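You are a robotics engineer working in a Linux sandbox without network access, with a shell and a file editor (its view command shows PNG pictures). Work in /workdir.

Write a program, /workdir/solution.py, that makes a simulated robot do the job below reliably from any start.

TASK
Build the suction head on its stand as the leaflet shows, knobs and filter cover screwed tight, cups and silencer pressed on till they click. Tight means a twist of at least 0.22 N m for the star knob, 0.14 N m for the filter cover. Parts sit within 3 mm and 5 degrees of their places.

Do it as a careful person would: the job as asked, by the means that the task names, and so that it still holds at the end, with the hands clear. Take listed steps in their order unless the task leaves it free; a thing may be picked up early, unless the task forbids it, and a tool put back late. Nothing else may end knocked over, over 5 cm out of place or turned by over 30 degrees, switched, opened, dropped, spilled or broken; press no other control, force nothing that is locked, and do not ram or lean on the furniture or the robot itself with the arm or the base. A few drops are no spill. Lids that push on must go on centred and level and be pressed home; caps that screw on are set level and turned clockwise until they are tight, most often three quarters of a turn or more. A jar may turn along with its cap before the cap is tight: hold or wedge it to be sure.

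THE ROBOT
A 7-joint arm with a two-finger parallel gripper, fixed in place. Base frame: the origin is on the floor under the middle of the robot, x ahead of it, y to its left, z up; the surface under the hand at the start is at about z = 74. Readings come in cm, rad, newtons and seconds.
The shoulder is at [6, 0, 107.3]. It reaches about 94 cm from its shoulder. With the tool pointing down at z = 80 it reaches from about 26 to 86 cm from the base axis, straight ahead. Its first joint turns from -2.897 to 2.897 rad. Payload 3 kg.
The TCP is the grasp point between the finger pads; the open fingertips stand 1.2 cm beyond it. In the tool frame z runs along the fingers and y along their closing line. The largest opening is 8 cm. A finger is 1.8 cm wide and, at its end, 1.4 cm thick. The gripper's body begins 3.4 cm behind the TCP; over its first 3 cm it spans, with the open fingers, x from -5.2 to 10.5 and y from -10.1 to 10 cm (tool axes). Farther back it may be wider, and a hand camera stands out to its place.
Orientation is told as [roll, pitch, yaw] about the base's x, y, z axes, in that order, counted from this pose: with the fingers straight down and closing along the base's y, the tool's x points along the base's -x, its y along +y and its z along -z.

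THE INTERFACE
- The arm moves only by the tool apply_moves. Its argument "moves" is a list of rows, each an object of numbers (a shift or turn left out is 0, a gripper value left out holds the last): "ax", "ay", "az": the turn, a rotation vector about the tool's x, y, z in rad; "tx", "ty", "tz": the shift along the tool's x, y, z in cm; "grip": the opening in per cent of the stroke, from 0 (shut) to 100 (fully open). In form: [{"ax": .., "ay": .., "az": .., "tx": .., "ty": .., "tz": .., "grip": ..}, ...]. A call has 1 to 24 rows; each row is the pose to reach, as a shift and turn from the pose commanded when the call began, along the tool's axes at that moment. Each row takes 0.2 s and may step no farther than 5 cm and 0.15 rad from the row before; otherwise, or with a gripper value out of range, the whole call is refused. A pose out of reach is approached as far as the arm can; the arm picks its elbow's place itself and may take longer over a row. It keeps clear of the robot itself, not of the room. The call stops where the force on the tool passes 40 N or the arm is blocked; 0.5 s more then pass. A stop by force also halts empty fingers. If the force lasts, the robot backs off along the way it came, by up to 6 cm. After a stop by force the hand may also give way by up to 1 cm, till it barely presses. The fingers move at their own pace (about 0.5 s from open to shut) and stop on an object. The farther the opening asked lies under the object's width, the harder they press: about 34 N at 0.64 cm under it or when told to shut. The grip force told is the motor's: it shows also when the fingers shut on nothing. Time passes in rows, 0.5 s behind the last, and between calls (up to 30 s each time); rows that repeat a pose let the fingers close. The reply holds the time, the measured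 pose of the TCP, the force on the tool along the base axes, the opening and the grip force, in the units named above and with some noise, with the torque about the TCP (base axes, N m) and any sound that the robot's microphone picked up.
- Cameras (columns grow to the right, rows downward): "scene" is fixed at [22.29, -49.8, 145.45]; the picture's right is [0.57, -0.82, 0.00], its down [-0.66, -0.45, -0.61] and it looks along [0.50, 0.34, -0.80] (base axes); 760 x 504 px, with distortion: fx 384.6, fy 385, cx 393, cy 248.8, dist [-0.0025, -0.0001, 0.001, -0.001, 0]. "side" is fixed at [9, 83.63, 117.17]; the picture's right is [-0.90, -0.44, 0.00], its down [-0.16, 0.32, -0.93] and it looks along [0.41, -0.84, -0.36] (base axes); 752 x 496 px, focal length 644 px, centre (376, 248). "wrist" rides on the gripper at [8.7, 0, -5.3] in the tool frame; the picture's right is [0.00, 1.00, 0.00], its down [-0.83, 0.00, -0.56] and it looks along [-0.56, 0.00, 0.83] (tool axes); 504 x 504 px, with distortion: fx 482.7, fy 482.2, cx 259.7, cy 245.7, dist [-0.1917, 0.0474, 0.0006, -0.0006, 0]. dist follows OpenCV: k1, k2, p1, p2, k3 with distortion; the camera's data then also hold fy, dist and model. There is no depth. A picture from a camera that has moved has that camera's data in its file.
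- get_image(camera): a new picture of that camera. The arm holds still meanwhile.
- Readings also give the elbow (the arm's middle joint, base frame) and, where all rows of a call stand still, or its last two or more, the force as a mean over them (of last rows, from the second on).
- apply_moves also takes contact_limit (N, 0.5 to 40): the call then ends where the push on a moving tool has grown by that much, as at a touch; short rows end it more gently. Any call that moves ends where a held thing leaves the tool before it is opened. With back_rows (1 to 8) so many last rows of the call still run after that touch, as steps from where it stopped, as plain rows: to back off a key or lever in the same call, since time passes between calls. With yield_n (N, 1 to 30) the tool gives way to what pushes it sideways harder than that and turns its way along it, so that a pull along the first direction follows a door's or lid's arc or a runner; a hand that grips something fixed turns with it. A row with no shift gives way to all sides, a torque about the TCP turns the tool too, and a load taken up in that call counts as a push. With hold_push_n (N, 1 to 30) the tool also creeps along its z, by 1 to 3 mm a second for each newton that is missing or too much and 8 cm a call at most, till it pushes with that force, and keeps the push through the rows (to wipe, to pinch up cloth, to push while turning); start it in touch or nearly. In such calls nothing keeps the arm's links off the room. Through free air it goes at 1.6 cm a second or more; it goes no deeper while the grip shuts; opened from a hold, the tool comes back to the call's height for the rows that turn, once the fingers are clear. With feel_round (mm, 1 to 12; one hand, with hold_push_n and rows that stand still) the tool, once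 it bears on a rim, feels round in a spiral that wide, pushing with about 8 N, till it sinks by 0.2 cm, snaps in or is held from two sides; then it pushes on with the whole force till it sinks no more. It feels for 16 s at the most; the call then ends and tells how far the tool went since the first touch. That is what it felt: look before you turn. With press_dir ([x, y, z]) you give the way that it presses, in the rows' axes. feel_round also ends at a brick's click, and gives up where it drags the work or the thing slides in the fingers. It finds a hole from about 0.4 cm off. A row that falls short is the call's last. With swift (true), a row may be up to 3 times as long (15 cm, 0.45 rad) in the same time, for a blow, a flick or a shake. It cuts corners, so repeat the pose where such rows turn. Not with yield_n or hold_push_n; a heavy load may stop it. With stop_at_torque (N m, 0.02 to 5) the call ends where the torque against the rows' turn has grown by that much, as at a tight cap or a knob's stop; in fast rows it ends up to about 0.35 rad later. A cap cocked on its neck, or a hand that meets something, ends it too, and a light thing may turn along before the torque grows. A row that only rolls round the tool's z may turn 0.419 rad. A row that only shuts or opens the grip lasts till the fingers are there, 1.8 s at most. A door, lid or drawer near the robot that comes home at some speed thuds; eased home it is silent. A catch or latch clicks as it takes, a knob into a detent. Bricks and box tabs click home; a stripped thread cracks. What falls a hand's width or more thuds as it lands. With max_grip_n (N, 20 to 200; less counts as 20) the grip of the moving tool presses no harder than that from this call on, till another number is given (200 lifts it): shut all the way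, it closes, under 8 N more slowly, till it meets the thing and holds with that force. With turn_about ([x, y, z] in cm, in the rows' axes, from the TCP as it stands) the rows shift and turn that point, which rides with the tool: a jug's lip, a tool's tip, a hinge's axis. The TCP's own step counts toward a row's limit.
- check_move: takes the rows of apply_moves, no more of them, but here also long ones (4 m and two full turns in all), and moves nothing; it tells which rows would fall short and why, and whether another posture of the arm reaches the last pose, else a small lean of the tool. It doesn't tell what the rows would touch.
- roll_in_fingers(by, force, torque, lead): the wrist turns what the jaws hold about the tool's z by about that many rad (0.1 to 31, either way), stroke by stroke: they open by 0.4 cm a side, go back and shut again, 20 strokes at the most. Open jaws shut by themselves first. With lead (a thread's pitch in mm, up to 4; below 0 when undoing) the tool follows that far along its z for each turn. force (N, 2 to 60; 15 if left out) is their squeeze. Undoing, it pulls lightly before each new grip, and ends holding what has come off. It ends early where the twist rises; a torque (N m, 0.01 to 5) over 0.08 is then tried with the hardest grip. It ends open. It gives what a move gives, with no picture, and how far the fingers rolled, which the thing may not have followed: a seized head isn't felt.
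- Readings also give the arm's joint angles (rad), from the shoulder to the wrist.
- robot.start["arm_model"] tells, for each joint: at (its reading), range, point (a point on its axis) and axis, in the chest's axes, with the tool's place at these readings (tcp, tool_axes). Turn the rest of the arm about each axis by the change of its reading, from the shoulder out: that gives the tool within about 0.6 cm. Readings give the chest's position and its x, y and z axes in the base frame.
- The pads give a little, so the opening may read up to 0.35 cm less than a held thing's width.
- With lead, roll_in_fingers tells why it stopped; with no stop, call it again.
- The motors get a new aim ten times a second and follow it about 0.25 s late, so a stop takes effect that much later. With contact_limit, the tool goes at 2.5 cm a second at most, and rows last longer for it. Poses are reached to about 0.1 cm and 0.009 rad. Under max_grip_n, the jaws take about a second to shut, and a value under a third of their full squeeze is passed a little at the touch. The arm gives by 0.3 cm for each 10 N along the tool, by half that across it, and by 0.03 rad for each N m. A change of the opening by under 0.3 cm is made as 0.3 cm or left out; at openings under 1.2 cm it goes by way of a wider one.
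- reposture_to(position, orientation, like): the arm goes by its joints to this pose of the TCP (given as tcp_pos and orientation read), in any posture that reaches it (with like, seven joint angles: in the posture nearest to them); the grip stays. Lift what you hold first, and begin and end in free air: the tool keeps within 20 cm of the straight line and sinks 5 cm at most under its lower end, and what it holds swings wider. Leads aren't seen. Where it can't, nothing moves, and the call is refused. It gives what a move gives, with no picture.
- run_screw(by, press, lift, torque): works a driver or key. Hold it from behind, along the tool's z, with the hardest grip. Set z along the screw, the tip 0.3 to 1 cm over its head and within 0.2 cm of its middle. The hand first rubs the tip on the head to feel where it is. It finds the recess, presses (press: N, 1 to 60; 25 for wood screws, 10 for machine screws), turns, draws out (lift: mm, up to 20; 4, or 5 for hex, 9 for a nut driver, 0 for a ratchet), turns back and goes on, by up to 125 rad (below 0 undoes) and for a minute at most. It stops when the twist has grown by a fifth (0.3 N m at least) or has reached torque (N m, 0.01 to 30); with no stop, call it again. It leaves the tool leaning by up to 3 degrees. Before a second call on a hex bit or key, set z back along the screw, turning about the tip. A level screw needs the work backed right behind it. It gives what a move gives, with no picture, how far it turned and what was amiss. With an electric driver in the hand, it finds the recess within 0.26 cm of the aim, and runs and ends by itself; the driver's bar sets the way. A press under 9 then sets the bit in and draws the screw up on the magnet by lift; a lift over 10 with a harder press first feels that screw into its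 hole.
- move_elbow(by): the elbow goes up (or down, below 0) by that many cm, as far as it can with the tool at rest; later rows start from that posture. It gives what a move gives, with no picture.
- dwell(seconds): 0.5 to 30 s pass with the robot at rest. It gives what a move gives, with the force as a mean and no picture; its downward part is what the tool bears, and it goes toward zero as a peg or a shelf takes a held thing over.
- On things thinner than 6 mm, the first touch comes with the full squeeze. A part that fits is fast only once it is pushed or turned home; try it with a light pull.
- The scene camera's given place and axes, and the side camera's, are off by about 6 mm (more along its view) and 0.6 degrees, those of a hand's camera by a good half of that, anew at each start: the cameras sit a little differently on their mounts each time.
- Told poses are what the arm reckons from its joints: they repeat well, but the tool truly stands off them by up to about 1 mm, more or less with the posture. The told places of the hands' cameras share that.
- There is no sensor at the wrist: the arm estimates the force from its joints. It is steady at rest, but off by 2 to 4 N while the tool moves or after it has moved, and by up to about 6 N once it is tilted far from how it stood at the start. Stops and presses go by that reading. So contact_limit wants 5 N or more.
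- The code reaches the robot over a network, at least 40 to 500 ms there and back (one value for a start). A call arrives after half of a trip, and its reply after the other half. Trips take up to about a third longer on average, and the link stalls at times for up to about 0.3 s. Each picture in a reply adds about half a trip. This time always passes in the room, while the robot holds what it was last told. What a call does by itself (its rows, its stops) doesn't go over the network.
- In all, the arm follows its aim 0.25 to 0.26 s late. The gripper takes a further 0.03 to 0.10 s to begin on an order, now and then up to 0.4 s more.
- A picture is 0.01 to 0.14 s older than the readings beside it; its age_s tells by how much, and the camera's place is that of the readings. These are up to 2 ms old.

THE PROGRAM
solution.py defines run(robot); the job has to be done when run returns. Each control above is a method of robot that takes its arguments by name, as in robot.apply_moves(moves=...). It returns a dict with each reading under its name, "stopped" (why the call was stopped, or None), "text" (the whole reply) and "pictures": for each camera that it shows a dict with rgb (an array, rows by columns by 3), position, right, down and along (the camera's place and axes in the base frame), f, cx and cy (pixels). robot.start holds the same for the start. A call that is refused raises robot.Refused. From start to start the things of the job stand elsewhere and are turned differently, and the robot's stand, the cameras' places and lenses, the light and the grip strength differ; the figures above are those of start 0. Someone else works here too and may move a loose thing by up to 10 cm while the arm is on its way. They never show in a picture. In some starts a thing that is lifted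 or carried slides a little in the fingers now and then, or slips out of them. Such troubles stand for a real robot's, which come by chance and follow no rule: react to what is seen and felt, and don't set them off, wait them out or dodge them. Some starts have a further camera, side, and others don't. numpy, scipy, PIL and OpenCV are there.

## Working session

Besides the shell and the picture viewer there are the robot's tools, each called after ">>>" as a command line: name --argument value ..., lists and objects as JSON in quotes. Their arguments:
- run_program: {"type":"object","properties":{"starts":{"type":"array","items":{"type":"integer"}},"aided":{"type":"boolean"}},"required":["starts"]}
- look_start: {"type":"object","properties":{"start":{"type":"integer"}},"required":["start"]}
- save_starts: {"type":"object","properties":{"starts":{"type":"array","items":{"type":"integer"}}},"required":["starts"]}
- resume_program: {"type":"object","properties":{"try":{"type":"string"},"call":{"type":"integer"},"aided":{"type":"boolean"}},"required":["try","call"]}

Start 0 reads:
clock: 0.0
tcp_pos: [46.6, 13.43, 105.37]
orientation: [0.0, 0.002, 0.0]
ft_force: [0.0, 0.0, 0.0]
moment: [0.0, 0.0, 0.0]
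width: 7.99
finger_force: 0.1
joint angles: [0.309, -0.34, 0.01, 2.482, 0.003, 1.002, 0.318]
elbow: [3.28, -0.8, 139.78]
chest position: [-0.02, -0.01, 107.29]
chest axes: [[1.0, 0.0, 0.0], [0.0, 1.0, 0.0], [0.0, 0.0, 1.0]]
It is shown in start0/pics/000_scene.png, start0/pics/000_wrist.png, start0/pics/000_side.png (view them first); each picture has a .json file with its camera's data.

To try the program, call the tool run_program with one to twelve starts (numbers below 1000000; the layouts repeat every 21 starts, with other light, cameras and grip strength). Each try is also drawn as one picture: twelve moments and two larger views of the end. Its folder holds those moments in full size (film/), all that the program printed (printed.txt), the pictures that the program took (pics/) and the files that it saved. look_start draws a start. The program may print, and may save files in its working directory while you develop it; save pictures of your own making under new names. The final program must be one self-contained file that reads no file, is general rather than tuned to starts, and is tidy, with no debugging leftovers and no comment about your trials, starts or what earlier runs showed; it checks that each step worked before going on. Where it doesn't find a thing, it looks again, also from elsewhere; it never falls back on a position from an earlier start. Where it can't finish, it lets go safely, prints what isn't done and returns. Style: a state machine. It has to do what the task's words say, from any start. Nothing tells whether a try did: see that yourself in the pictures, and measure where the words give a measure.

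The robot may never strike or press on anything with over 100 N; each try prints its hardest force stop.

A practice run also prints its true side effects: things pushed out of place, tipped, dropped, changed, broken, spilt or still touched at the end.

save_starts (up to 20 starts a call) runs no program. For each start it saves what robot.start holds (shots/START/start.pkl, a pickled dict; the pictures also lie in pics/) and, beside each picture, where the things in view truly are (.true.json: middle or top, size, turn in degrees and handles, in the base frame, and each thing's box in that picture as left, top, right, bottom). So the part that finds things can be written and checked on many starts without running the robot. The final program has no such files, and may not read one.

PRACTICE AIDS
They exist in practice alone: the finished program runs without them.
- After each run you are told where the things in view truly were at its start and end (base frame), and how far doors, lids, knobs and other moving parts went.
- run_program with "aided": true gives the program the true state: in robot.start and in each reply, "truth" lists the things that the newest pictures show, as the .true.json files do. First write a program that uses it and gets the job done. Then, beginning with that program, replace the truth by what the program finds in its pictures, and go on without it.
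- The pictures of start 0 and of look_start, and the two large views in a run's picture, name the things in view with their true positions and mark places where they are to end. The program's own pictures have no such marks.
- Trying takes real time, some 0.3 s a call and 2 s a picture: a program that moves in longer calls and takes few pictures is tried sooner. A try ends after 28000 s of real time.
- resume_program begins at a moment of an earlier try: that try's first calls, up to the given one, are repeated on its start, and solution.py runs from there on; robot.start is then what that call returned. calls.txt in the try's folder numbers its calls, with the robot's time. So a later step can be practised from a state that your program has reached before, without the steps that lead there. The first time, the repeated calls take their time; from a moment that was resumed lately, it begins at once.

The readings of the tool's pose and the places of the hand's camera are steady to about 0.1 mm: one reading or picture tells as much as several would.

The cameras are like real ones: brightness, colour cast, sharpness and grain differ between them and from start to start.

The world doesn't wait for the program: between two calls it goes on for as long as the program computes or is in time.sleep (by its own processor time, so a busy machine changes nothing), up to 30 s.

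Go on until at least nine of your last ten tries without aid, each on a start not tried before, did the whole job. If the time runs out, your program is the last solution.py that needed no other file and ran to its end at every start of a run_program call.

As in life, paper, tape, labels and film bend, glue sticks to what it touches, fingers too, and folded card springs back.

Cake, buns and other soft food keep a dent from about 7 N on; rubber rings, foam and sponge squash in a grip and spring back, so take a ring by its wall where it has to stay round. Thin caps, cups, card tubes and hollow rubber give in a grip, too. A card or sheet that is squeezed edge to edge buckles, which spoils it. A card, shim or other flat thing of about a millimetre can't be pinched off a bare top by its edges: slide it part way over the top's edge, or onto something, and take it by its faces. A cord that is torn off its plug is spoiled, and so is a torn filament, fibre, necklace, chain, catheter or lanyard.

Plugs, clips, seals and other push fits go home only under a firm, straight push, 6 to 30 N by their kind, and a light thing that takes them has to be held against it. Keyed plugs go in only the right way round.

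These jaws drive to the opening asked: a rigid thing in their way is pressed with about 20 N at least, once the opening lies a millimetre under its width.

```bash
cd /workdir; ls -laR . | head -50; cat start0/pics/*.json; nproc; free -g; python3 -c "import cv2, scipy, numpy; print(cv2.__version__, scipy.__version__, numpy.__version__)"; python3 --version
```

```text
.:
total 16
drwxr-xr-x  4 agent agent 4096 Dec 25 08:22 .
drwxr-xr-x 22 root  root  4096 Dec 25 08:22 ..
drwxr-xr-x  2 agent agent 4096 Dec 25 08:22 pics
drwxr-xr-x  3 agent agent 4096 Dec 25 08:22 start0

./pics:
total 8
drwxr-xr-x 2 agent agent 4096 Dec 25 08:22 .
drwxr-xr-x 4 agent agent 4096 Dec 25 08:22 ..

./start0:
total 12
drwxr-xr-x 3 agent agent 4096 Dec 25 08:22 .
drwxr-xr-x 4 agent agent 4096 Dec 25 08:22 ..
drwxr-xr-x 2 agent agent 4096 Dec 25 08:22 pics

./start0/pics:
total 1516
drwxr-xr-x 2 agent agent   4096 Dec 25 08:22 .
drwxr-xr-x 3 agent agent   4096 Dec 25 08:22 ..
-rw-r--r-- 1 agent agent    274 Jan  1  1970 000_scene.json
-rw-r--r-- 1 agent agent 571317 Jan  1  1970 000_scene.png
-rw-r--r-- 1 agent agent    195 Jan  1  1970 000_side.json
-rw-r--r-- 1 agent agent 589002 Jan  1  1970 000_side.png
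-rw-r--r-- 1 agent agent    274 Jan  1  1970 000_wrist.json
-rw-r--r-- 1 agent agent 365603 Jan  1  1970 000_wrist.png
{"position": [22.29, -49.8, 145.45], "right": [0.5653, -0.8249, 0.0], "down": [-0.6563, -0.4498, -0.6057], "along": [0.4997, 0.3424, -0.7957], "f": 384.6, "cx": 393.0, "cy": 248.8, "fy": 385.0, "dist": [-0.0025, -0.0001, 0.001, -0.001, 0], "model": "radial", "age_s": 0.029}{"position": [9.0, 83.63, 117.17], "right": [-0.8983, -0.4393, 0.0], "down": [-0.1567, 0.3203, -0.9343], "along": [0.4105, -0.8393, -0.3566], "f": 644.1, "cx": 376.0, "cy": 248.0, "age_s": 0.021}{"position": [37.96, 13.44, 110.73], "right": [0.0013, 1.0, -0.0007], "down": [0.8272, -0.0006, 0.5618], "along": [0.5618, -0.0013, -0.8272], "f": 482.7, "cx": 259.7, "cy": 245.7, "fy": 482.2, "dist": [-0.1917, 0.0474, 0.0006, -0.0006, 0], "model": "radial", "age_s": 0.014}2
               total        used        free      shared  buff/cache   available
Mem:               3           0           3           0           0           3
Swap:              0           0           0
4.12.0 1.16.1 2.3.5
Python 3.13.15
```

View /workdir/start0/pics/000_scene.png

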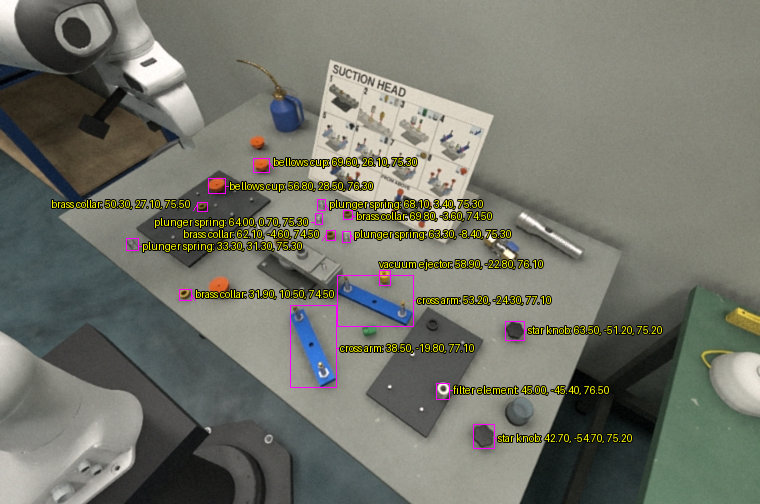

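View /workdir/start0/pics/000_wrist.png

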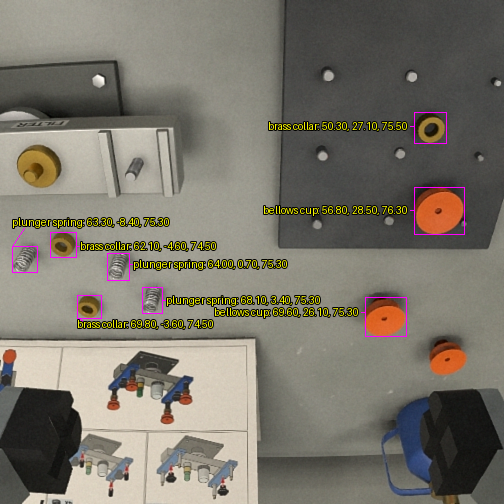

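View /workdir/start0/pics/000_side.png

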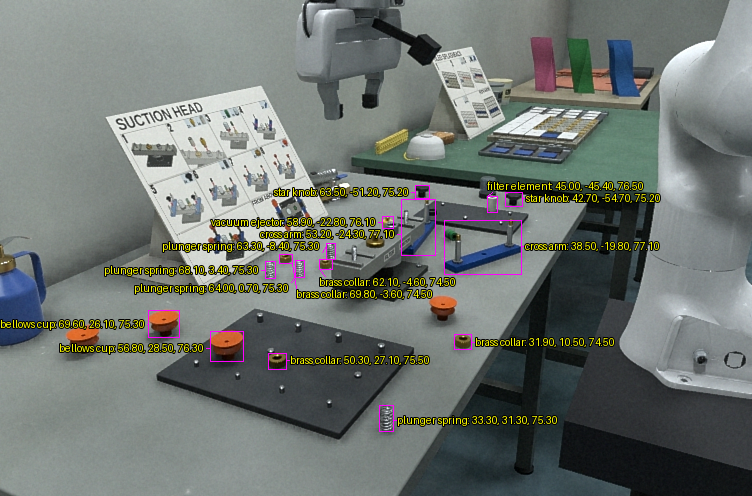

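>>> save_starts --starts '[0,1,2,3,4,5,6,7,8,9,10,11,12,13,14,15,16,17,18,19]'

```text
shots/0: start.pkl, pics/000_scene.true.json, pics/000_wrist.true.json, pics/000_side.true.json
shots/1: start.pkl, pics/000_scene.true.json, pics/000_wrist.true.json, pics/000_side.true.json
shots/2: start.pkl, pics/000_scene.true.json, pics/000_wrist.true.json, pics/000_side.true.json
shots/3: start.pkl, pics/000_scene.true.json, pics/000_wrist.true.json, pics/000_side.true.json
shots/4: start.pkl, pics/000_scene.true.json, pics/000_wrist.true.json, pics/000_side.true.json
shots/5: start.pkl, pics/000_scene.true.json, pics/000_wrist.true.json, pics/000_side.true.json
shots/6: start.pkl, pics/000_scene.true.json, pics/000_wrist.true.json, pics/000_side.true.json
shots/7: start.pkl, pics/000_scene.true.json, pics/000_wrist.true.json, pics/000_side.true.json
shots/8: start.pkl, pics/000_scene.true.json, pics/000_wrist.true.json, pics/000_side.true.json
shots/9: start.pkl, pics/000_scene.true.json, pics/000_wrist.true.json, pics/000_side.true.json
shots/10: start.pkl, pics/000_scene.true.json, pics/000_wrist.true.json, pics/000_side.true.json
shots/11: start.pkl, pics/000_scene.true.json, pics/000_wrist.true.json, pics/000_side.true.json
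shots/12: start.pkl, pics/000_scene.true.json, pics/000_wrist.true.json, pics/000_side.true.json
shots/13: start.pkl, pics/000_scene.true.json, pics/000_wrist.true.json, pics/000_side.true.json
shots/14: start.pkl, pics/000_scene.true.json, pics/000_wrist.true.json, pics/000_side.true.json
shots/15: start.pkl, pics/000_scene.true.json, pics/000_wrist.true.json, pics/000_side.true.json
shots/16: start.pkl, pics/000_scene.true.json, pics/000_wrist.true.json, pics/000_side.true.json
shots/17: start.pkl, pics/000_scene.true.json, pics/000_wrist.true.json, pics/000_side.true.json
shots/18: start.pkl, pics/000_scene.true.json, pics/000_wrist.true.json, pics/000_side.true.json
shots/19: start.pkl, pics/000_scene.true.json, pics/000_wrist.true.json, pics/000_side.true.json
```

```bash
cd /workdir; ls -R shots/0; python3 -c "
import json,pickle
for c in ['scene','wrist','side']:
    d=json.load(open(f'shots/0/pics/000_{c}.true.json'))
    print(c, type(d))
    for x in (d if isinstance(d,list) else d.items()): print(x)
s=pickle.load(open('shots/0/start.pkl','rb'))
for k,v in s.items():
    if k!='pictures': print(k,v)
    else:
        for c,p in v.items(): print(c,{a:(b if a!='rgb' else b.shape) for a,b in p.items()})
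"
```

```text
shots/0:
pics
start.pkl

shots/0/pics:
000_scene.json
000_scene.png
000_scene.true.json
000_side.json
000_side.png
000_side.true.json
000_wrist.json
000_wrist.png
000_wrist.true.json
scene <class 'dict'>
('time_s', 0.0)
('things', [{'name': 'cross arm', 'centre': [53.2, -24.3, 77.1], 'size': [3.0, 16.4, 6.2], 'yaw': -172.0, 'tilt': 0, 'foot_top_z': [74.0, 80.2], 'box': [337, 275, 413, 326]}, {'name': 'plunger spring', 'centre': [68.1, 3.4, 75.3], 'size': [1.5, 1.5, 2.6], 'yaw': -61.0, 'tilt': 0, 'foot_top_z': [74.0, 76.6], 'box': [317, 199, 325, 210]}, {'name': 'brass collar', 'centre': [62.1, -4.6, 74.5], 'size': [2.2, 2.2, 1.0], 'yaw': 174.0, 'tilt': 0, 'foot_top_z': [74.0, 75.0], 'box': [326, 230, 335, 240]}, {'name': 'plunger spring', 'centre': [63.3, -8.4, 75.3], 'size': [1.5, 1.5, 2.6], 'yaw': -64.0, 'tilt': 0, 'foot_top_z': [74.0, 76.6], 'box': [342, 231, 350, 242]}, {'name': 'brass collar', 'centre': [50.3, 27.1, 75.5], 'size': [2.2, 2.2, 1.0], 'yaw': -159.0, 'tilt': 0, 'foot_top_z': [75.0, 76.0], 'box': [197, 202, 207, 211]}, {'name': 'cross arm', 'centre': [38.5, -19.8, 77.1], 'size': [3.0, 16.4, 6.2], 'yaw': -26.0, 'tilt': 0, 'foot_top_z': [74.0, 80.2], 'box': [290, 305, 336, 387]}, {'name': 'plunger spring', 'centre': [64.0, 0.7, 75.3], 'size': [1.5, 1.5, 2.6], 'yaw': -39.0, 'tilt': 0, 'foot_top_z': [74.0, 76.6], 'box': [315, 213, 322, 224]}, {'name': 'brass collar', 'centre': [31.9, 10.5, 74.5], 'size': [2.2, 2.2, 1.0], 'yaw': -159.0, 'tilt': 0, 'foot_top_z': [74.0, 75.0], 'box': [179, 289, 191, 300]}, {'name': 'plunger spring', 'centre': [33.3, 31.3, 75.3], 'size': [1.5, 1.5, 2.6], 'yaw': -165.0, 'tilt': 0, 'foot_top_z': [74.0, 76.6], 'box': [126, 238, 138, 250]}, {'name': 'brass collar', 'centre': [69.8, -3.6, 74.5], 'size': [2.2, 2.2, 1.0],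 'yaw': 110.0, 'tilt': 0, 'foot_top_z': [74.0, 75.0], 'box': [343, 210, 352, 219]}, {'name': 'filter element', 'centre': [45.0, -45.4, 76.5], 'size': [2.0, 2.0, 3.0], 'yaw': 89.0, 'tilt': 0, 'foot_top_z': [75.0, 78.0], 'box': [436, 383, 449, 399]}, {'name': 'vacuum ejector', 'centre': [58.9, -22.8, 76.1], 'size': [2.2, 2.2, 4.2], 'yaw': -158.0, 'tilt': 0, 'foot_top_z': [74.0, 78.2], 'box': [379, 270, 390, 285]}, {'name': 'star knob', 'centre': [63.5, -51.2, 75.2], 'size': [3.5, 3.5, 2.5], 'yaw': 18.0, 'tilt': 0, 'foot_top_z': [74.0, 76.5], 'box': [505, 321, 524, 340]}, {'name': 'bellows cup', 'centre': [56.8, 28.5, 76.3], 'size': [4.0, 4.0, 2.7], 'yaw': -151.0, 'tilt': 0, 'foot_top_z': [75.0, 77.7], 'box': [208, 178, 225, 193]}, {'name': 'bellows cup', 'centre': [69.6, 26.1, 75.3], 'size': [4.0, 4.0, 2.7], 'yaw': 77.0, 'tilt': 0, 'foot_top_z': [74.0, 76.7], 'box': [253, 158, 269, 172]}, {'name': 'star knob', 'centre': [42.7, -54.7, 75.2], 'size': [3.5, 3.5, 2.5], 'yaw': 109.0, 'tilt': 0, 'foot_top_z': [74.0, 76.5], 'box': [473, 424, 494, 448]}])
wrist <class 'dict'>
('time_s', 0.0)
('things', [{'name': 'cross arm', 'centre': [53.2, -24.3, 77.1], 'size': [3.0, 16.4, 6.2], 'yaw': -172.0, 'tilt': 0, 'foot_top_z': [74.0, 80.2]}, {'name': 'plunger spring', 'centre': [68.1, 3.4, 75.3], 'size': [1.5, 1.5, 2.6], 'yaw': -61.0, 'tilt': 0, 'foot_top_z': [74.0, 76.6], 'box': [142, 287, 162, 313]}, {'name': 'brass collar', 'centre': [62.1, -4.6, 74.5], 'size': [2.2, 2.2, 1.0], 'yaw': 174.0, 'tilt': 0, 'foot_top_z': [74.0, 75.0], 'box': [50, 232, 76, 257]}, {'name': 'plunger spring', 'centre': [63.3, -8.4, 75.3], 'size': [1.5, 1.5, 2.6], 'yaw': -64.0, 'tilt': 0, 'foot_top_z': [74.0, 76.6], 'box': [12, 246, 37, 272]}, {'name': 'brass collar', 'centre': [50.3, 27.1, 75.5], 'size': [2.2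, 2.2, 1.0], 'yaw': -159.0, 'tilt': 0, 'foot_top_z': [75.0, 76.0], 'box': [414, 112, 446, 143]}, {'name': 'cross arm', 'centre': [38.5, -19.8, 77.1], 'size': [3.0, 16.4, 6.2], 'yaw': -26.0, 'tilt': 0, 'foot_top_z': [74.0, 80.2]}, {'name': 'plunger spring', 'centre': [64.0, 0.7, 75.3], 'size': [1.5, 1.5, 2.6], 'yaw': -39.0, 'tilt': 0, 'foot_top_z': [74.0, 76.6], 'box': [107, 253, 129, 280]}, {'name': 'brass collar', 'centre': [31.9, 10.5, 74.5], 'size': [2.2, 2.2, 1.0], 'yaw': -159.0, 'tilt': 0, 'foot_top_z': [74.0, 75.0]}, {'name': 'plunger spring', 'centre': [33.3, 31.3, 75.3], 'size': [1.5, 1.5, 2.6], 'yaw': -165.0, 'tilt': 0, 'foot_top_z': [74.0, 76.6]}, {'name': 'brass collar', 'centre': [69.8, -3.6, 74.5], 'size': [2.2, 2.2, 1.0], 'yaw': 110.0, 'tilt': 0, 'foot_top_z': [74.0, 75.0], 'box': [77, 295, 101, 318]}, {'name': 'filter element', 'centre': [45.0, -45.4, 76.5], 'size': [2.0, 2.0, 3.0], 'yaw': 89.0, 'tilt': 0, 'foot_top_z': [75.0, 78.0]}, {'name': 'vacuum ejector', 'centre': [58.9, -22.8, 76.1], 'size': [2.2, 2.2, 4.2], 'yaw': -158.0, 'tilt': 0, 'foot_top_z': [74.0, 78.2]}, {'name': 'star knob', 'centre': [63.5, -51.2, 75.2], 'size': [3.5, 3.5, 2.5], 'yaw': 18.0, 'tilt': 0, 'foot_top_z': [74.0, 76.5]}, {'name': 'bellows cup', 'centre': [56.8, 28.5, 76.3], 'size': [4.0, 4.0, 2.7], 'yaw': -151.0, 'tilt': 0, 'foot_top_z': [75.0, 77.7], 'box': [414, 187, 464, 234]}, {'name': 'bellows cup', 'centre': [69.6, 26.1, 75.3], 'size': [4.0, 4.0, 2.7], 'yaw': 77.0, 'tilt': 0, 'foot_top_z': [74.0, 76.7], 'box': [365, 297, 406, 336]}, {'name': 'star knob', 'centre': [42.7, -54.7, 75.2], 'size': [3.5, 3.5, 2.5], 'yaw': 109.0, 'tilt': 0, 'foot_top_z': [74.0, 76.5]}])
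side <class 'dict'>
('time_s', 0.0)
('things', [{'name': 'cross arm', 'centre': [53.2, -24.3, 77.1], 'size': [3.0, 16.4, 6.2], 'yaw': -172.0, 'tilt': 0, 'foot_top_z': [74.0, 80.2], 'box': [401, 199, 435, 255]}, {'name': 'plunger spring', 'centre': [68.1, 3.4, 75.3], 'size': [1.5, 1.5, 2.6], 'yaw': -61.0, 'tilt': 0, 'foot_top_z': [74.0, 76.6], 'box': [265, 261, 275, 278]}, {'name': 'brass collar', 'centre': [62.1, -4.6, 74.5], 'size': [2.2, 2.2, 1.0], 'yaw': 174.0, 'tilt': 0, 'foot_top_z': [74.0, 75.0], 'box': [319, 259, 332, 269]}, {'name': 'plunger spring', 'centre': [63.3, -8.4, 75.3], 'size': [1.5, 1.5, 2.6], 'yaw': -64.0, 'tilt': 0, 'foot_top_z': [74.0, 76.6], 'box': [326, 243, 335, 259]}, {'name': 'brass collar', 'centre': [50.3, 27.1, 75.5], 'size': [2.2, 2.2, 1.0], 'yaw': -159.0, 'tilt': 0, 'foot_top_z': [75.0, 76.0], 'box': [268, 353, 286, 369]}, {'name': 'cross arm', 'centre': [38.5, -19.8, 77.1], 'size': [3.0, 16.4, 6.2], 'yaw': -26.0, 'tilt': 0, 'foot_top_z': [74.0, 80.2], 'box': [444, 220, 521, 274]}, {'name': 'plunger spring', 'centre': [64.0, 0.7, 75.3], 'size': [1.5, 1.5, 2.6], 'yaw': -39.0, 'tilt': 0, 'foot_top_z': [74.0, 76.6], 'box': [295, 260, 304, 277]}, {'name': 'brass collar', 'centre': [31.9, 10.5, 74.5], 'size': [2.2, 2.2, 1.0], 'yaw': -159.0, 'tilt': 0, 'foot_top_z': [74.0, 75.0], 'box': [454, 334, 471, 349]}, {'name': 'plunger spring', 'centre': [33.3, 31.3, 75.3], 'size': [1.5, 1.5, 2.6], 'yaw': -165.0, 'tilt': 0, 'foot_top_z': [74.0, 76.6], 'box': [379, 405, 393, 431]}, {'name': 'brass collar', 'centre': [69.8, -3.6, 74.5], 'size': [2.2, 2.2, 1.0], 'yaw': 110.0, 'tilt': 0, 'foot_top_z': [74.0, 75.0], 'box': [279, 254, 292, 263]}, {'name': 'filter element', 'centre': [45.0, -45.4, 76.5], 'size': [2.0, 2.0, 3.0], 'yaw': 89.0, 'tilt': 0, 'foot_top_z':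 [75.0, 78.0], 'box': [487, 196, 497, 212]}, {'name': 'vacuum ejector', 'centre': [58.9, -22.8, 76.1], 'size': [2.2, 2.2, 4.2], 'yaw': -158.0, 'tilt': 0, 'foot_top_z': [74.0, 78.2], 'box': [382, 216, 393, 228]}, {'name': 'star knob', 'centre': [63.5, -51.2, 75.2], 'size': [3.5, 3.5, 2.5], 'yaw': 18.0, 'tilt': 0, 'foot_top_z': [74.0, 76.5], 'box': [415, 185, 429, 198]}, {'name': 'bellows cup', 'centre': [56.8, 28.5, 76.3], 'size': [4.0, 4.0, 2.7], 'yaw': -151.0, 'tilt': 0, 'foot_top_z': [75.0, 77.7], 'box': [210, 331, 243, 361]}, {'name': 'bellows cup', 'centre': [69.6, 26.1, 75.3], 'size': [4.0, 4.0, 2.7], 'yaw': 77.0, 'tilt': 0, 'foot_top_z': [74.0, 76.7], 'box': [148, 310, 179, 337]}, {'name': 'star knob', 'centre': [42.7, -54.7, 75.2], 'size': [3.5, 3.5, 2.5], 'yaw': 109.0, 'tilt': 0, 'foot_top_z': [74.0, 76.5], 'box': [505, 192, 522, 206]}])
stopped None
text clock: 0.0
tcp_pos: [46.6, 13.43, 105.37]
orientation: [0.0, 0.002, 0.0]
ft_force: [0.0, 0.0, 0.0]
moment: [0.0, 0.0, 0.0]
width: 7.99
finger_force: 0.1
joint angles: [0.309, -0.34, 0.01, 2.482, 0.003, 1.002, 0.318]
elbow: [3.28, -0.8, 139.78]
chest position: [-0.02, -0.01, 107.29]
chest axes: [[1.0, 0.0, 0.0], [0.0, 1.0, 0.0], [0.0, 0.0, 1.0]]
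clock 0.0
tcp_pos [46.6, 13.43, 105.37]
orientation [0.0, 0.002, 0.0]
ft_force [0.0, 0.0, 0.0]
moment [0.0, 0.0, 0.0]
width 7.99
finger_force 0.1
joint angles [0.309, -0.34, 0.01, 2.482, 0.003, 1.002, 0.318]
elbow [3.28, -0.8, 139.78]
chest position [-0.02, -0.01, 107.29]
chest axes [[1.0, 0.0, 0.0], [0.0, 1.0, 0.0], [0.0, 0.0, 1.0]]
scene {'position': array([ 22.29, -49.8 , 145.45]), 'right': array([ 0.5653, -0.8249,  0.    ]), 'down': array([-0.6563, -0.4498, -0.6057]), 'along': array([ 0.4997,  0.3424, -0.7957]), 'f': 384.6, 'cx': 393.0, 'cy': 248.8, 'fy': 385.0, 'dist': array([-0.0025, -0.0001,  0.001 , -0.001 ,  0.    ]), 'model': 'radial', 'age_s': 0.029, 'rgb': (504, 760, 3)}
wrist {'position': array([ 37.96,  13.44, 110.73]), 'right': array([ 1.3e-03,  1.0e+00, -7.0e-04]), 'down': array([ 8.272e-01, -6.000e-04,  5.618e-01]), 'along': array([ 0.5618, -0.0013, -0.8272]), 'f': 482.7, 'cx': 259.7, 'cy': 245.7, 'fy': 482.2, 'dist': array([-0.1917,  0.0474,  0.0006, -0.0006,  0.    ]), 'model': 'radial', 'age_s': 0.014, 'rgb': (504, 504, 3)}
side {'position': array([  9.  ,  83.63, 117.17]), 'right': array([-0.8983, -0.4393,  0.    ]), 'down': array([-0.1567,  0.3203, -0.9343]), 'along': array([ 0.4105, -0.8393, -0.3566]), 'f': 644.1, 'cx': 376.0, 'cy': 248.0, 'age_s': 0.021, 'rgb': (496, 752, 3)}
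arm_model {'at': [0.30892, -0.34069, 0.01012, 2.48133, 0.00401, 1.00252, 0.31713], 'range': [[-2.86234, 2.86234], [-1.72788, 1.72788], [-2.86234, 2.86234], [0.10472, 3.03687], [-2.86234, 2.86234], [-0.57596, 3.12414], [-3.64774, 2.07694]], 'point': [[6.0, 0.0, 0.0], [6.0, 0.0, 0.0], [-4.06, -3.21, 29.78], [3.32, -0.77, 32.54], [38.27, 10.71, 18.77], [38.27, 10.71, 18.77], [46.62, 13.44, 8.06]], 'axis': [[0.0, 0.0, 1.0], [-0.304, 0.9527, 0.0], [-0.3184, -0.1016, 0.9425], [-0.3131, 0.9497, -0.0034], [0.8002, 0.2619, -0.5395], [-0.311, 0.9504, 0.0], [-0.0014, -0.0004, -1.0]], 'slides': [False, False, False, False, False, False, False], 'tcp': [46.6, 13.44, -1.94], 'tool_axes': [[-1.0, 0.0008, 0.0014], [0.0008, 1.0, -0.0004], [-0.0014, -0.0004, -1.0]]}
```

>>> save_starts --starts '[20,21,22,23,24,25,26,27,28,29,30,31,32,33,34,35,36,37,38,39]'

```text
shots/20: start.pkl, pics/000_scene.true.json, pics/000_wrist.true.json, pics/000_side.true.json
shots/21: start.pkl, pics/000_scene.true.json, pics/000_wrist.true.json, pics/000_side.true.json
shots/22: start.pkl, pics/000_scene.true.json, pics/000_wrist.true.json, pics/000_side.true.json
shots/23: start.pkl, pics/000_scene.true.json, pics/000_wrist.true.json, pics/000_side.true.json
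shots/24: start.pkl, pics/000_scene.true.json, pics/000_wrist.true.json, pics/000_side.true.json
shots/25: start.pkl, pics/000_scene.true.json, pics/000_wrist.true.json, pics/000_side.true.json
shots/26: start.pkl, pics/000_scene.true.json, pics/000_wrist.true.json, pics/000_side.true.json
shots/27: start.pkl, pics/000_scene.true.json, pics/000_wrist.true.json, pics/000_side.true.json
shots/28: start.pkl, pics/000_scene.true.json, pics/000_wrist.true.json, pics/000_side.true.json
shots/29: start.pkl, pics/000_scene.true.json, pics/000_wrist.true.json, pics/000_side.true.json
shots/30: start.pkl, pics/000_scene.true.json, pics/000_wrist.true.json, pics/000_side.true.json
shots/31: start.pkl, pics/000_scene.true.json, pics/000_wrist.true.json, pics/000_side.true.json
shots/32: start.pkl, pics/000_scene.true.json, pics/000_wrist.true.json, pics/000_side.true.json
shots/33: start.pkl, pics/000_scene.true.json, pics/000_wrist.true.json, pics/000_side.true.json
shots/34: start.pkl, pics/000_scene.true.json, pics/000_wrist.true.json, pics/000_side.true.json
shots/35: start.pkl, pics/000_scene.true.json, pics/000_wrist.true.json, pics/000_side.true.json
shots/36: start.pkl, pics/000_scene.true.json, pics/000_wrist.true.json, pics/000_side.true.json
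shots/37: start.pkl, pics/000_scene.true.json, pics/000_wrist.true.json, pics/000_side.true.json
shots/38: start.pkl, pics/000_scene.true.json, pics/000_wrist.true.json, pics/000_side.true.json
shots/39: start.pkl, pics/000_scene.true.json, pics/000_wrist.true.json, pics/000_side.true.json
```

```bash
cd /workdir; mkdir -p tmp; python3 -c "
import json,pickle,cv2,numpy as np
ims=[]
for i in range(21):
    s=pickle.load(open(f'shots/{i}/start.pkl','rb'))
    im=s['pictures']['scene']['rgb'][:,:,::-1].copy()
    cv2.putText(im,str(i),(10,30),0,1,(0,255,255),2)
    ims.append(im)
    print(i,list(s['pictures']),s['tcp_pos'],s['orientation'],s['pictures']['scene']['position'],s['pictures']['scene']['f'],im.shape, s['chest position'], s['pictures']['wrist']['rgb'].shape, s['pictures']['wrist']['f'],s['pictures']['wrist']['position'])
for k in range(0,21,4):
    g=ims[k:k+4]
    g=[cv2.resize(x,(760,504)) for x in g]
    while len(g)<4: g.append(g[0]*0)
    cv2.imwrite(f'tmp/sc{k}.png',np.vstack([np.hstack(g[:2]),np.hstack(g[2:])]))
"
```

```text
0 ['scene', 'wrist', 'side'] [46.6, 13.43, 105.37] [0.0, 0.002, 0.0] [ 22.29 -49.8  145.45] 384.6 (504, 760, 3) [-0.02, -0.01, 107.29] (504, 504, 3) 482.7 [ 37.96  13.44 110.73]
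1 ['scene', 'wrist', 'side'] [30.48, 42.59, 110.17] [0.0, 0.0, 0.0] [  5.26  64.81 129.43] 265.4 (504, 760, 3) [-0.01, 0.01, 107.3] (504, 504, 3) 482.7 [ 21.83  42.57 115.55]
2 ['scene', 'wrist', 'side'] [45.74, 8.28, 102.86] [0.0, 0.0, 0.0] [  5.32  50.01 145.43] 355.2 (504, 760, 3) [-0.01, -0.0, 107.31] (504, 504, 3) 482.7 [ 37.09   8.25 108.21]
3 ['scene', 'wrist', 'side'] [40.0, 27.38, 104.96] [0.0, 0.0, 0.0] [ 40.09  64.91 145.35] 321.2 (504, 760, 3) [-0.0, 0.01, 107.3] (504, 504, 3) 482.7 [ 31.33  27.38 110.33]
4 ['scene', 'wrist', 'side'] [54.46, 3.59, 111.68] [0.002, 0.0, 0.002] [ 22.15  64.76 145.4 ] 265.4 (504, 760, 3) [-0.01, -0.01, 107.29] (504, 504, 3) 482.7 [ 45.84   3.57 117.05]
5 ['scene', 'wrist', 'side'] [5.48, 46.99, 109.2] [0.0, 0.0, 0.0] [  5.18  64.93 145.37] 315.5 (504, 760, 3) [-0.01, 0.01, 107.3] (504, 504, 3) 482.7 [ -3.18  47.   114.56]
6 ['scene', 'wrist', 'side'] [49.92, 25.02, 110.46] [0.0, 0.0, 0.0] [ 22.04  49.86 145.34] 265.8 (504, 760, 3) [-0.02, -0.0, 107.3] (504, 504, 3) 482.7 [ 41.28  25.02 115.83]
7 ['scene', 'wrist', 'side'] [50.32, 23.95, 102.4] [0.0, 0.0, 0.0] [ 40.27 -64.63 129.55] 339.5 (504, 760, 3) [0.0, 0.01, 107.31] (504, 504, 3) 482.7 [ 41.68  23.97 107.76]
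8 ['scene', 'wrist', 'side'] [36.09, 42.72, 105.13] [-0.002, 0.0, 0.0] [ 39.85  64.75 129.42] 296.9 (504, 760, 3) [0.01, 0.0, 107.3] (504, 504, 3) 482.7 [ 27.42  42.75 110.53]
9 ['scene', 'wrist', 'side'] [2.91, 41.85, 111.41] [0.0, 0.0, 0.0] [ 21.95  64.78 145.38] 362.9 (504, 760, 3) [-0.01, -0.01, 107.3] (504, 504, 3) 482.7 [ -5.72  41.86 116.8 ]
10 ['scene', 'wrist', 'side'] [52.47, 1.58, 110.38] [0.0, 0.0, 0.0] [ 39.98  64.62 129.47] 265.4 (504, 760, 3) [0.0, 0.02, 107.31] (504, 504, 3) 482.7 [ 43.79   1.58 115.77]
11 ['scene', 'wrist', 'side'] [29.98, 47.27, 110.14] [0.0, 0.0, 0.0] [ 40.04  64.73 129.47] 292.7 (504, 760, 3) [0.01, -0.0, 107.3] (504, 504, 3) 482.7 [ 21.28  47.3  115.51]
12 ['scene', 'wrist', 'side'] [38.97, 28.85, 111.57] [0.002, 0.0, 0.0] [ 22.    64.62 129.47] 267.2 (504, 760, 3) [-0.0, -0.0, 107.28] (504, 504, 3) 482.7 [ 30.34  28.87 116.95]
13 ['scene', 'wrist', 'side'] [36.85, 12.75, 105.35] [0.002, -0.002, 0.004] [ 39.88  64.72 129.42] 265.4 (504, 760, 3) [-0.01, 0.0, 107.3] (504, 504, 3) 482.7 [ 28.14  12.71 110.73]
14 ['scene', 'wrist', 'side'] [17.57, 43.81, 103.68] [-0.002, 0.002, -0.004] [ 21.96  64.75 129.39] 329.8 (504, 760, 3) [0.01, 0.0, 107.31] (504, 504, 3) 482.7 [  8.94  43.88 109.06]
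15 ['scene', 'wrist', 'side'] [18.07, 50.02, 102.15] [0.0, 0.0, 0.0] [ 39.87  64.87 129.36] 265.4 (504, 760, 3) [-0.01, 0.01, 107.29] (504, 504, 3) 482.7 [  9.41  50.03 107.53]
16 ['scene', 'wrist', 'side'] [46.21, -0.13, 108.15] [0.0, 0.0, 0.0] [ 39.92  49.78 145.38] 302.0 (504, 760, 3) [-0.0, -0.01, 107.3] (504, 504, 3) 482.7 [ 37.56  -0.15 113.52]
17 ['scene', 'wrist', 'side'] [40.46, 26.62, 109.24] [0.0, 0.0, 0.0] [ 40.11 -64.63 145.47] 316.0 (504, 760, 3) [0.0, 0.0, 107.31] (504, 504, 3) 482.7 [ 31.82  26.61 114.6 ]
18 ['scene', 'wrist', 'side'] [39.9, 20.8, 103.1] [0.0, 0.0, 0.0] [ 40.21  49.94 129.38] 265.4 (504, 760, 3) [-0.0, 0.02, 107.3] (504, 504, 3) 482.7 [ 31.27  20.81 108.47]
19 ['scene', 'wrist', 'side'] [37.68, 30.55, 103.36] [0.0, 0.0, 0.0] [ 21.96 -49.61 145.48] 343.5 (504, 760, 3) [-0.0, -0.0, 107.31] (504, 504, 3) 482.7 [ 29.02  30.6  108.73]
20 ['scene', 'wrist', 'side'] [38.43, 29.61, 107.84] [0.0, 0.0, 0.0] [ 39.87 -49.75 145.4 ] 265.4 (504, 760, 3) [-0.0, 0.01, 107.31] (504, 504, 3) 482.7 [ 29.77  29.61 113.22]
```

View /workdir/tmp/sc0.png

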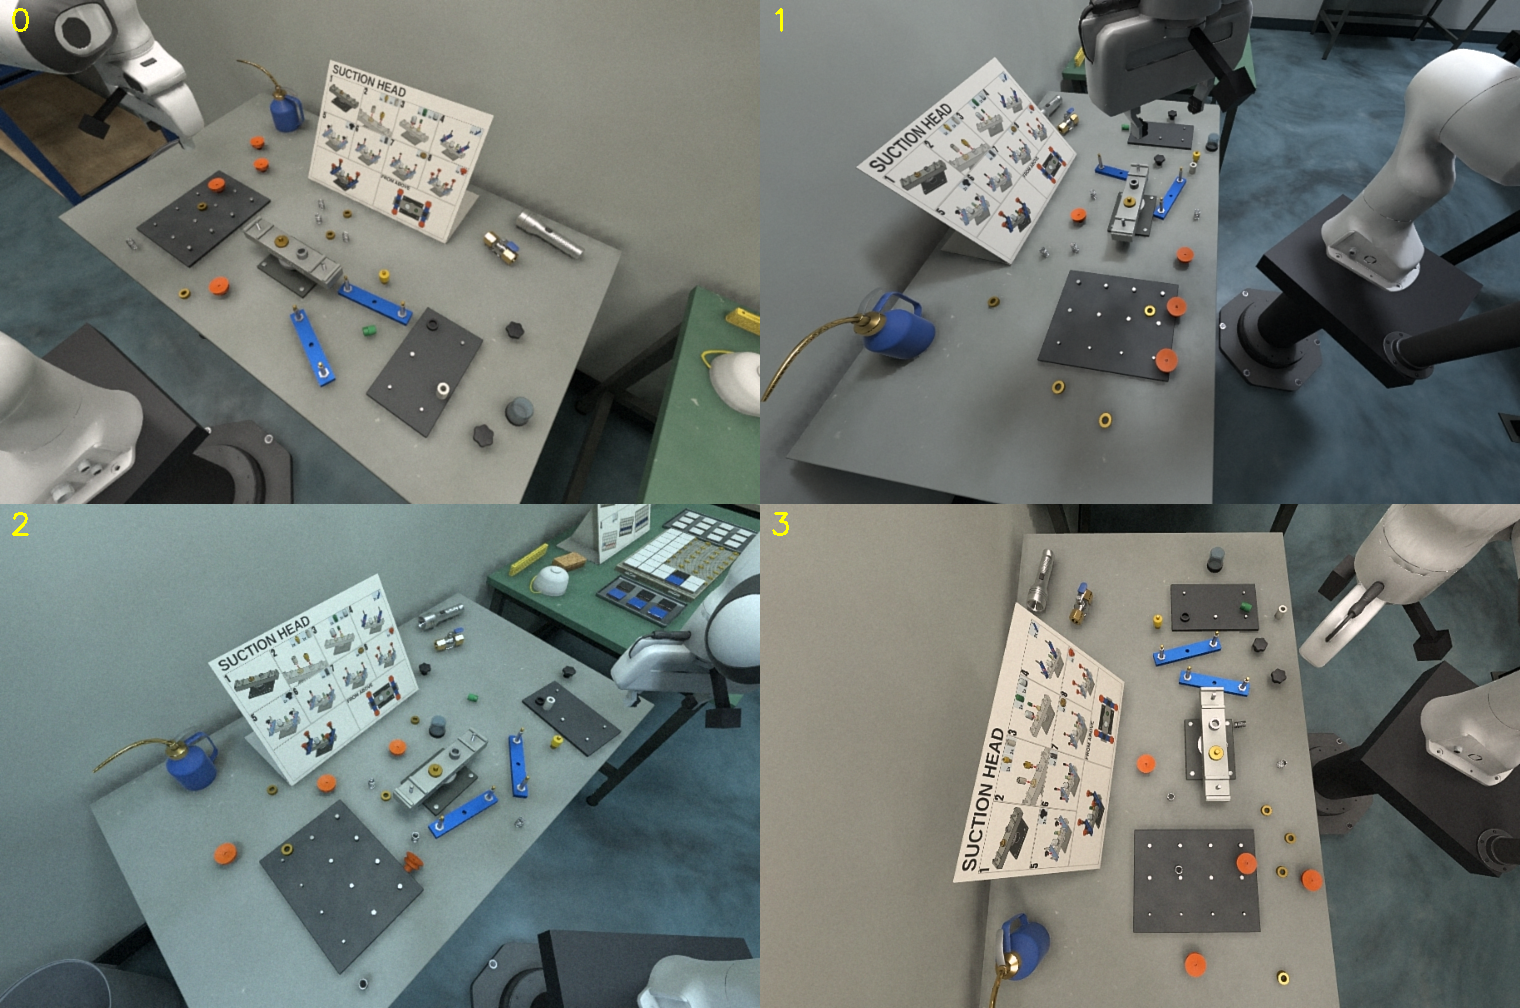

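View /workdir/tmp/sc4.png

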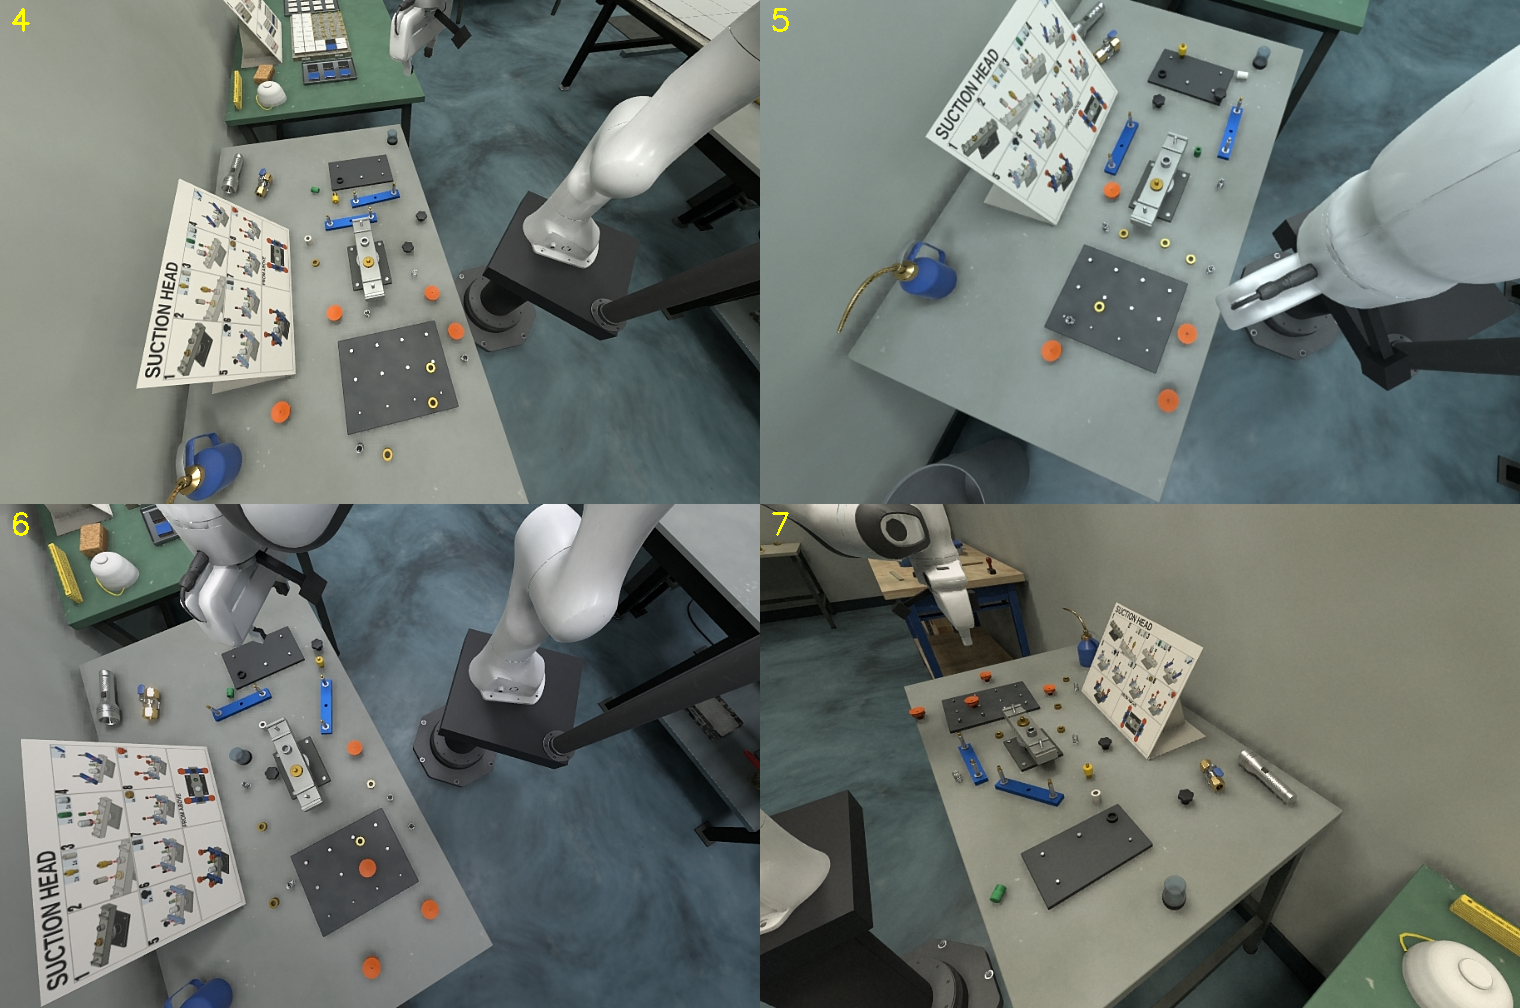

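```bash
cd /workdir; python3 -c "
import json,pickle,cv2,numpy as np
for i in range(21):
    d=json.load(open(f'shots/{i}/pics/000_scene.true.json'))
    print(i,len(d['things']), [k for k in d if k not in('things','time_s')])
    by={}
    for t in d['things']:
        by.setdefault(t['name'],[]).append(t)
    for n in sorted(by):
        print('   ',n[:14],' | '.join('%.0f,%.0f,%.1f%s'%(*t['centre'],'' if t['tilt']==0 else ' T%d'%t['tilt']) for t in by[n]))
" > tmp/truth.txt; head -64 tmp/truth.txt; grep -c T tmp/truth.txt; grep 'T' tmp/truth.txt; awk '{print $1,$2}' tmp/truth.txt | grep -v '^[0-9]' | sort | uniq -c
```

```text
0 16 []
    bellows cup 57,28,76.3 | 70,26,75.3
    brass collar 62,-5,74.5 | 50,27,75.5 | 32,10,74.5 | 70,-4,74.5
    cross arm 53,-24,77.1 | 38,-20,77.1
    filter element 45,-45,76.5
    plunger spring 68,3,75.3 | 63,-8,75.3 | 64,1,75.3 | 33,31,75.3
    star knob 64,-51,75.2 | 43,-55,75.2
    vacuum ejector 59,-23,76.1
1 16 []
    bellows cup 11,56,76.3 | 27,38,75.3
    brass collar 19,75,74.5 | 10,71,74.5 | 43,79,74.5 | 21,53,75.5
    cross arm 44,28,77.1 | 61,35,77.1
    filter element 49,16,75.5
    plunger spring 45,58,75.3 | 35,27,75.3 | 58,46,75.3 | 48,65,75.3
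    star knob 76,3,75.2 | 58,22,75.2
    vacuum ejector 52,12,76.1
2 16 []
    bellows cup 27,47,75.5 T59 | 43,65,75.3
    brass collar 42,77,74.5 | 41,52,74.5 | 28,71,75.5 | 63,46,74.5
    cross arm 38,35,77.1 | 51,22,77.1
    filter element 69,12,76.5
    plunger spring 36,24,75.3 | 32,46,75.3 | 44,56,75.3 | 7,54,75.3
    star knob 82,3,75.2 | 81,43,75.2
    vacuum ejector 57,12,76.1
3 16 []
    bellows cup 21,57,76.3 | 50,56,75.3
    brass collar 24,45,74.5 | 1,68,74.5 | 17,46,74.5 | 14,53,74.5
    cross arm 52,31,77.1 | 62,30,77.1
    filter element 53,6,75.5
    plunger spring 41,58,75.3 | 41,35,74.7 T90 | 30,67,76.3 | 29,35,75.3
    star knob 42,20,75.2 | 51,17,75.2
    vacuum ejector 73,30,76.1
4 16 []
    bellows cup 26,38,75.3 | 16,44,75.3
    brass collar 17,74,74.5 | 59,48,74.5 | 14,61,75.5 | 18,55,75.5
    cross arm 59,31,77.1 | 58,19,77.1
    filter element 65,44,75.5
    plunger spring 22,76,75.3 | 12,48,75.3 | 38,52,75.3 | 33,36,75.3
    star knob 41,18,75.2 | 39,30,75.2
    vacuum ejector 69,27,75.1 T91
5 16 []
    bellows cup 5,56,75.3 | 14,83,75.3
    brass collar 26,52,74.5 | 20,48,74.5 | 32,60,74.5 | 18,71,75.5
    cross arm 47,23,77.1 | 54,51,77.1
    filter element 63,11,74.9 T90
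    plunger spring 16,45,75.3 | 34,33,75.3 | 35,63,75.3 | 18,77,76.3
    star knob 63,37,75.2 | 58,21,76.2
    vacuum ejector 75,24,77.1
6 16 []
    bellows cup 24,62,76.3 | 37,35,75.3
    brass collar 43,76,74.5 | 30,43,74.5 | 53,61,74.5 | 28,57,75.5
    cross arm 49,25,77.1 | 72,32,77.1
    filter element 63,36,75.5
    plunger spring 24,45,75.3 | 61,53,75.3 | 41,71,75.3 | 17,50,75.3
    star knob 56,48,75.2 | 59,8,75.2
    vacuum ejector 56,13,76.1
7 16 []
    bellows cup 57,58,75.3 | 49,41,76.3
    brass collar 51,22,74.5 | 70,27,74.5 | 80,42,74.5 | 66,15,74.5
    cross arm 42,14,77.1 | 50,-4,77.1
    filter element 61,-15,75.5
    plunger spring 38,10,75.3 | 60,22,75.3 | 66,7,75.3 | 80,34,75.3
    star knob 72,0,75.2 | 76,-27,75.2
    vacuum ejector 63,-7,76.1
15
    bellows cup 27,47,75.5 T59 | 43,65,75.3
    plunger spring 41,58,75.3 | 41,35,74.7 T90 | 30,67,76.3 | 29,35,75.3
    vacuum ejector 69,27,75.1 T91
    filter element 63,11,74.9 T90
    brass collar 15,52,74.5 | 24,49,75.1 T43 | 24,42,74.5 | 28,57,75.5
    plunger spring 47,24,75.3 | 81,13,75.3 | 65,47,74.7 T90 | 81,26,75.3
    brass collar 46,61,75.1 T45 | 46,37,74.5 | 60,29,74.5 | 36,61,75.1 T45
    plunger spring 30,44,74.7 T90 | 28,17,75.3 | 62,53,75.3 | 41,70,75.3
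    vacuum ejector 37,18,75.1 T91
    bellows cup 40,37,75.4 T56 | 11,49,75.3
    plunger spring 25,46,76.3 | 57,35,74.7 T90 | 59,48,75.3 | 20,47,75.3
    bellows cup 46,7,75.3 | 40,37,75.5 T60
    brass collar 36,26,75.0 T90 | 66,13,74.5 | 56,17,75.5 | 65,-1,74.5
    plunger spring 41,-7,75.3 | 48,-8,76.3 | 64,13,74.7 T90 | 66,28,75.3
    vacuum ejector 55,-14,75.1 T91
     21 bellows cup
     21 brass collar
     21 cross arm
     21 filter element
     21 plunger spring
     21 star knob
     21 vacuum ejector
```

```bash
cd /workdir; cat > solution.py <<'EOF'
import numpy as np, os, time
from scipy.spatial.transform import Rotation as Rot
R0=np.diag([-1.,1,-1])
def rpy2R(o): return Rot.from_euler('xyz',o).as_matrix()@R0
class A:
    def __init__(s,robot):
        s.r=robot; s.last=robot.start
        s.p=np.array(robot.start['tcp_pos'],float); s.R=rpy2R(robot.start['orientation'])
    def go(s,p,R,grip=None,**kw):
        p=np.array(p,float)
        while True:
            d=s.R.T@(p-s.p); rv=Rot.from_matrix(s.R.T@R).as_rotvec()
            n=int(max(np.ceil(np.linalg.norm(d)/4),np.ceil(np.linalg.norm(rv)/0.14),1))
            m=min(n,24)
            rows=[]
            for i in range(1,m+1):
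                a=rv*i/n;t=d*i/n
                row=dict(ax=a[0],ay=a[1],az=a[2],tx=t[0],ty=t[1],tz=t[2])
                if grip is not None: row['grip']=grip
                rows.append({k:float(v) for k,v in row.items()})
            s.last=s.r.apply_moves(moves=rows,**kw)
            s.p=s.p+s.R@d*m/n; s.R=s.R@Rot.from_rotvec(rv*m/n).as_matrix()
            if m==n: break
        print(s.p,s.last['tcp_pos'],s.last['orientation'],s.last['stopped'],list(s.last.get('pictures',{})))
    def look(s,target,dist,yaw,pitch):
        R=rpy2R([0,pitch,yaw])
        cam=np.array(target)-dist*R@np.array([-0.56,0,0.83])
        s.go(cam-R@np.array([8.7,0,-5.3]),R)
        return s.r.get_image(camera='wrist')
def run(robot):
    print(os.getcwd(), os.listdir('.'), os.path.exists('/workdir/tmp'), dir(robot))
    a=A(robot)
    a.go([45,0,108],R0)
    print(a.last['text'])
    r=a.look([80,0,86],42,0,-0.5); print(r['text'], r.keys())
    for y in (12,0,-12):
        a.look([83,y,92],24,0,-0.5)
        a.look([79,y,81],24,0,-0.35)
    a.go([45,0,108],R0)
    a.look([51,0,78],26,0,0)
    a.look([51,0,78],32,0,0.5)
    a.look([46,-22,75],26,0,0)
    a.look([48,-45,75],28,0,0)
    a.go([45,0,108],R0)
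    a.look([50,25,75],28,0,0)
EOF
```

```text
(no output)
```

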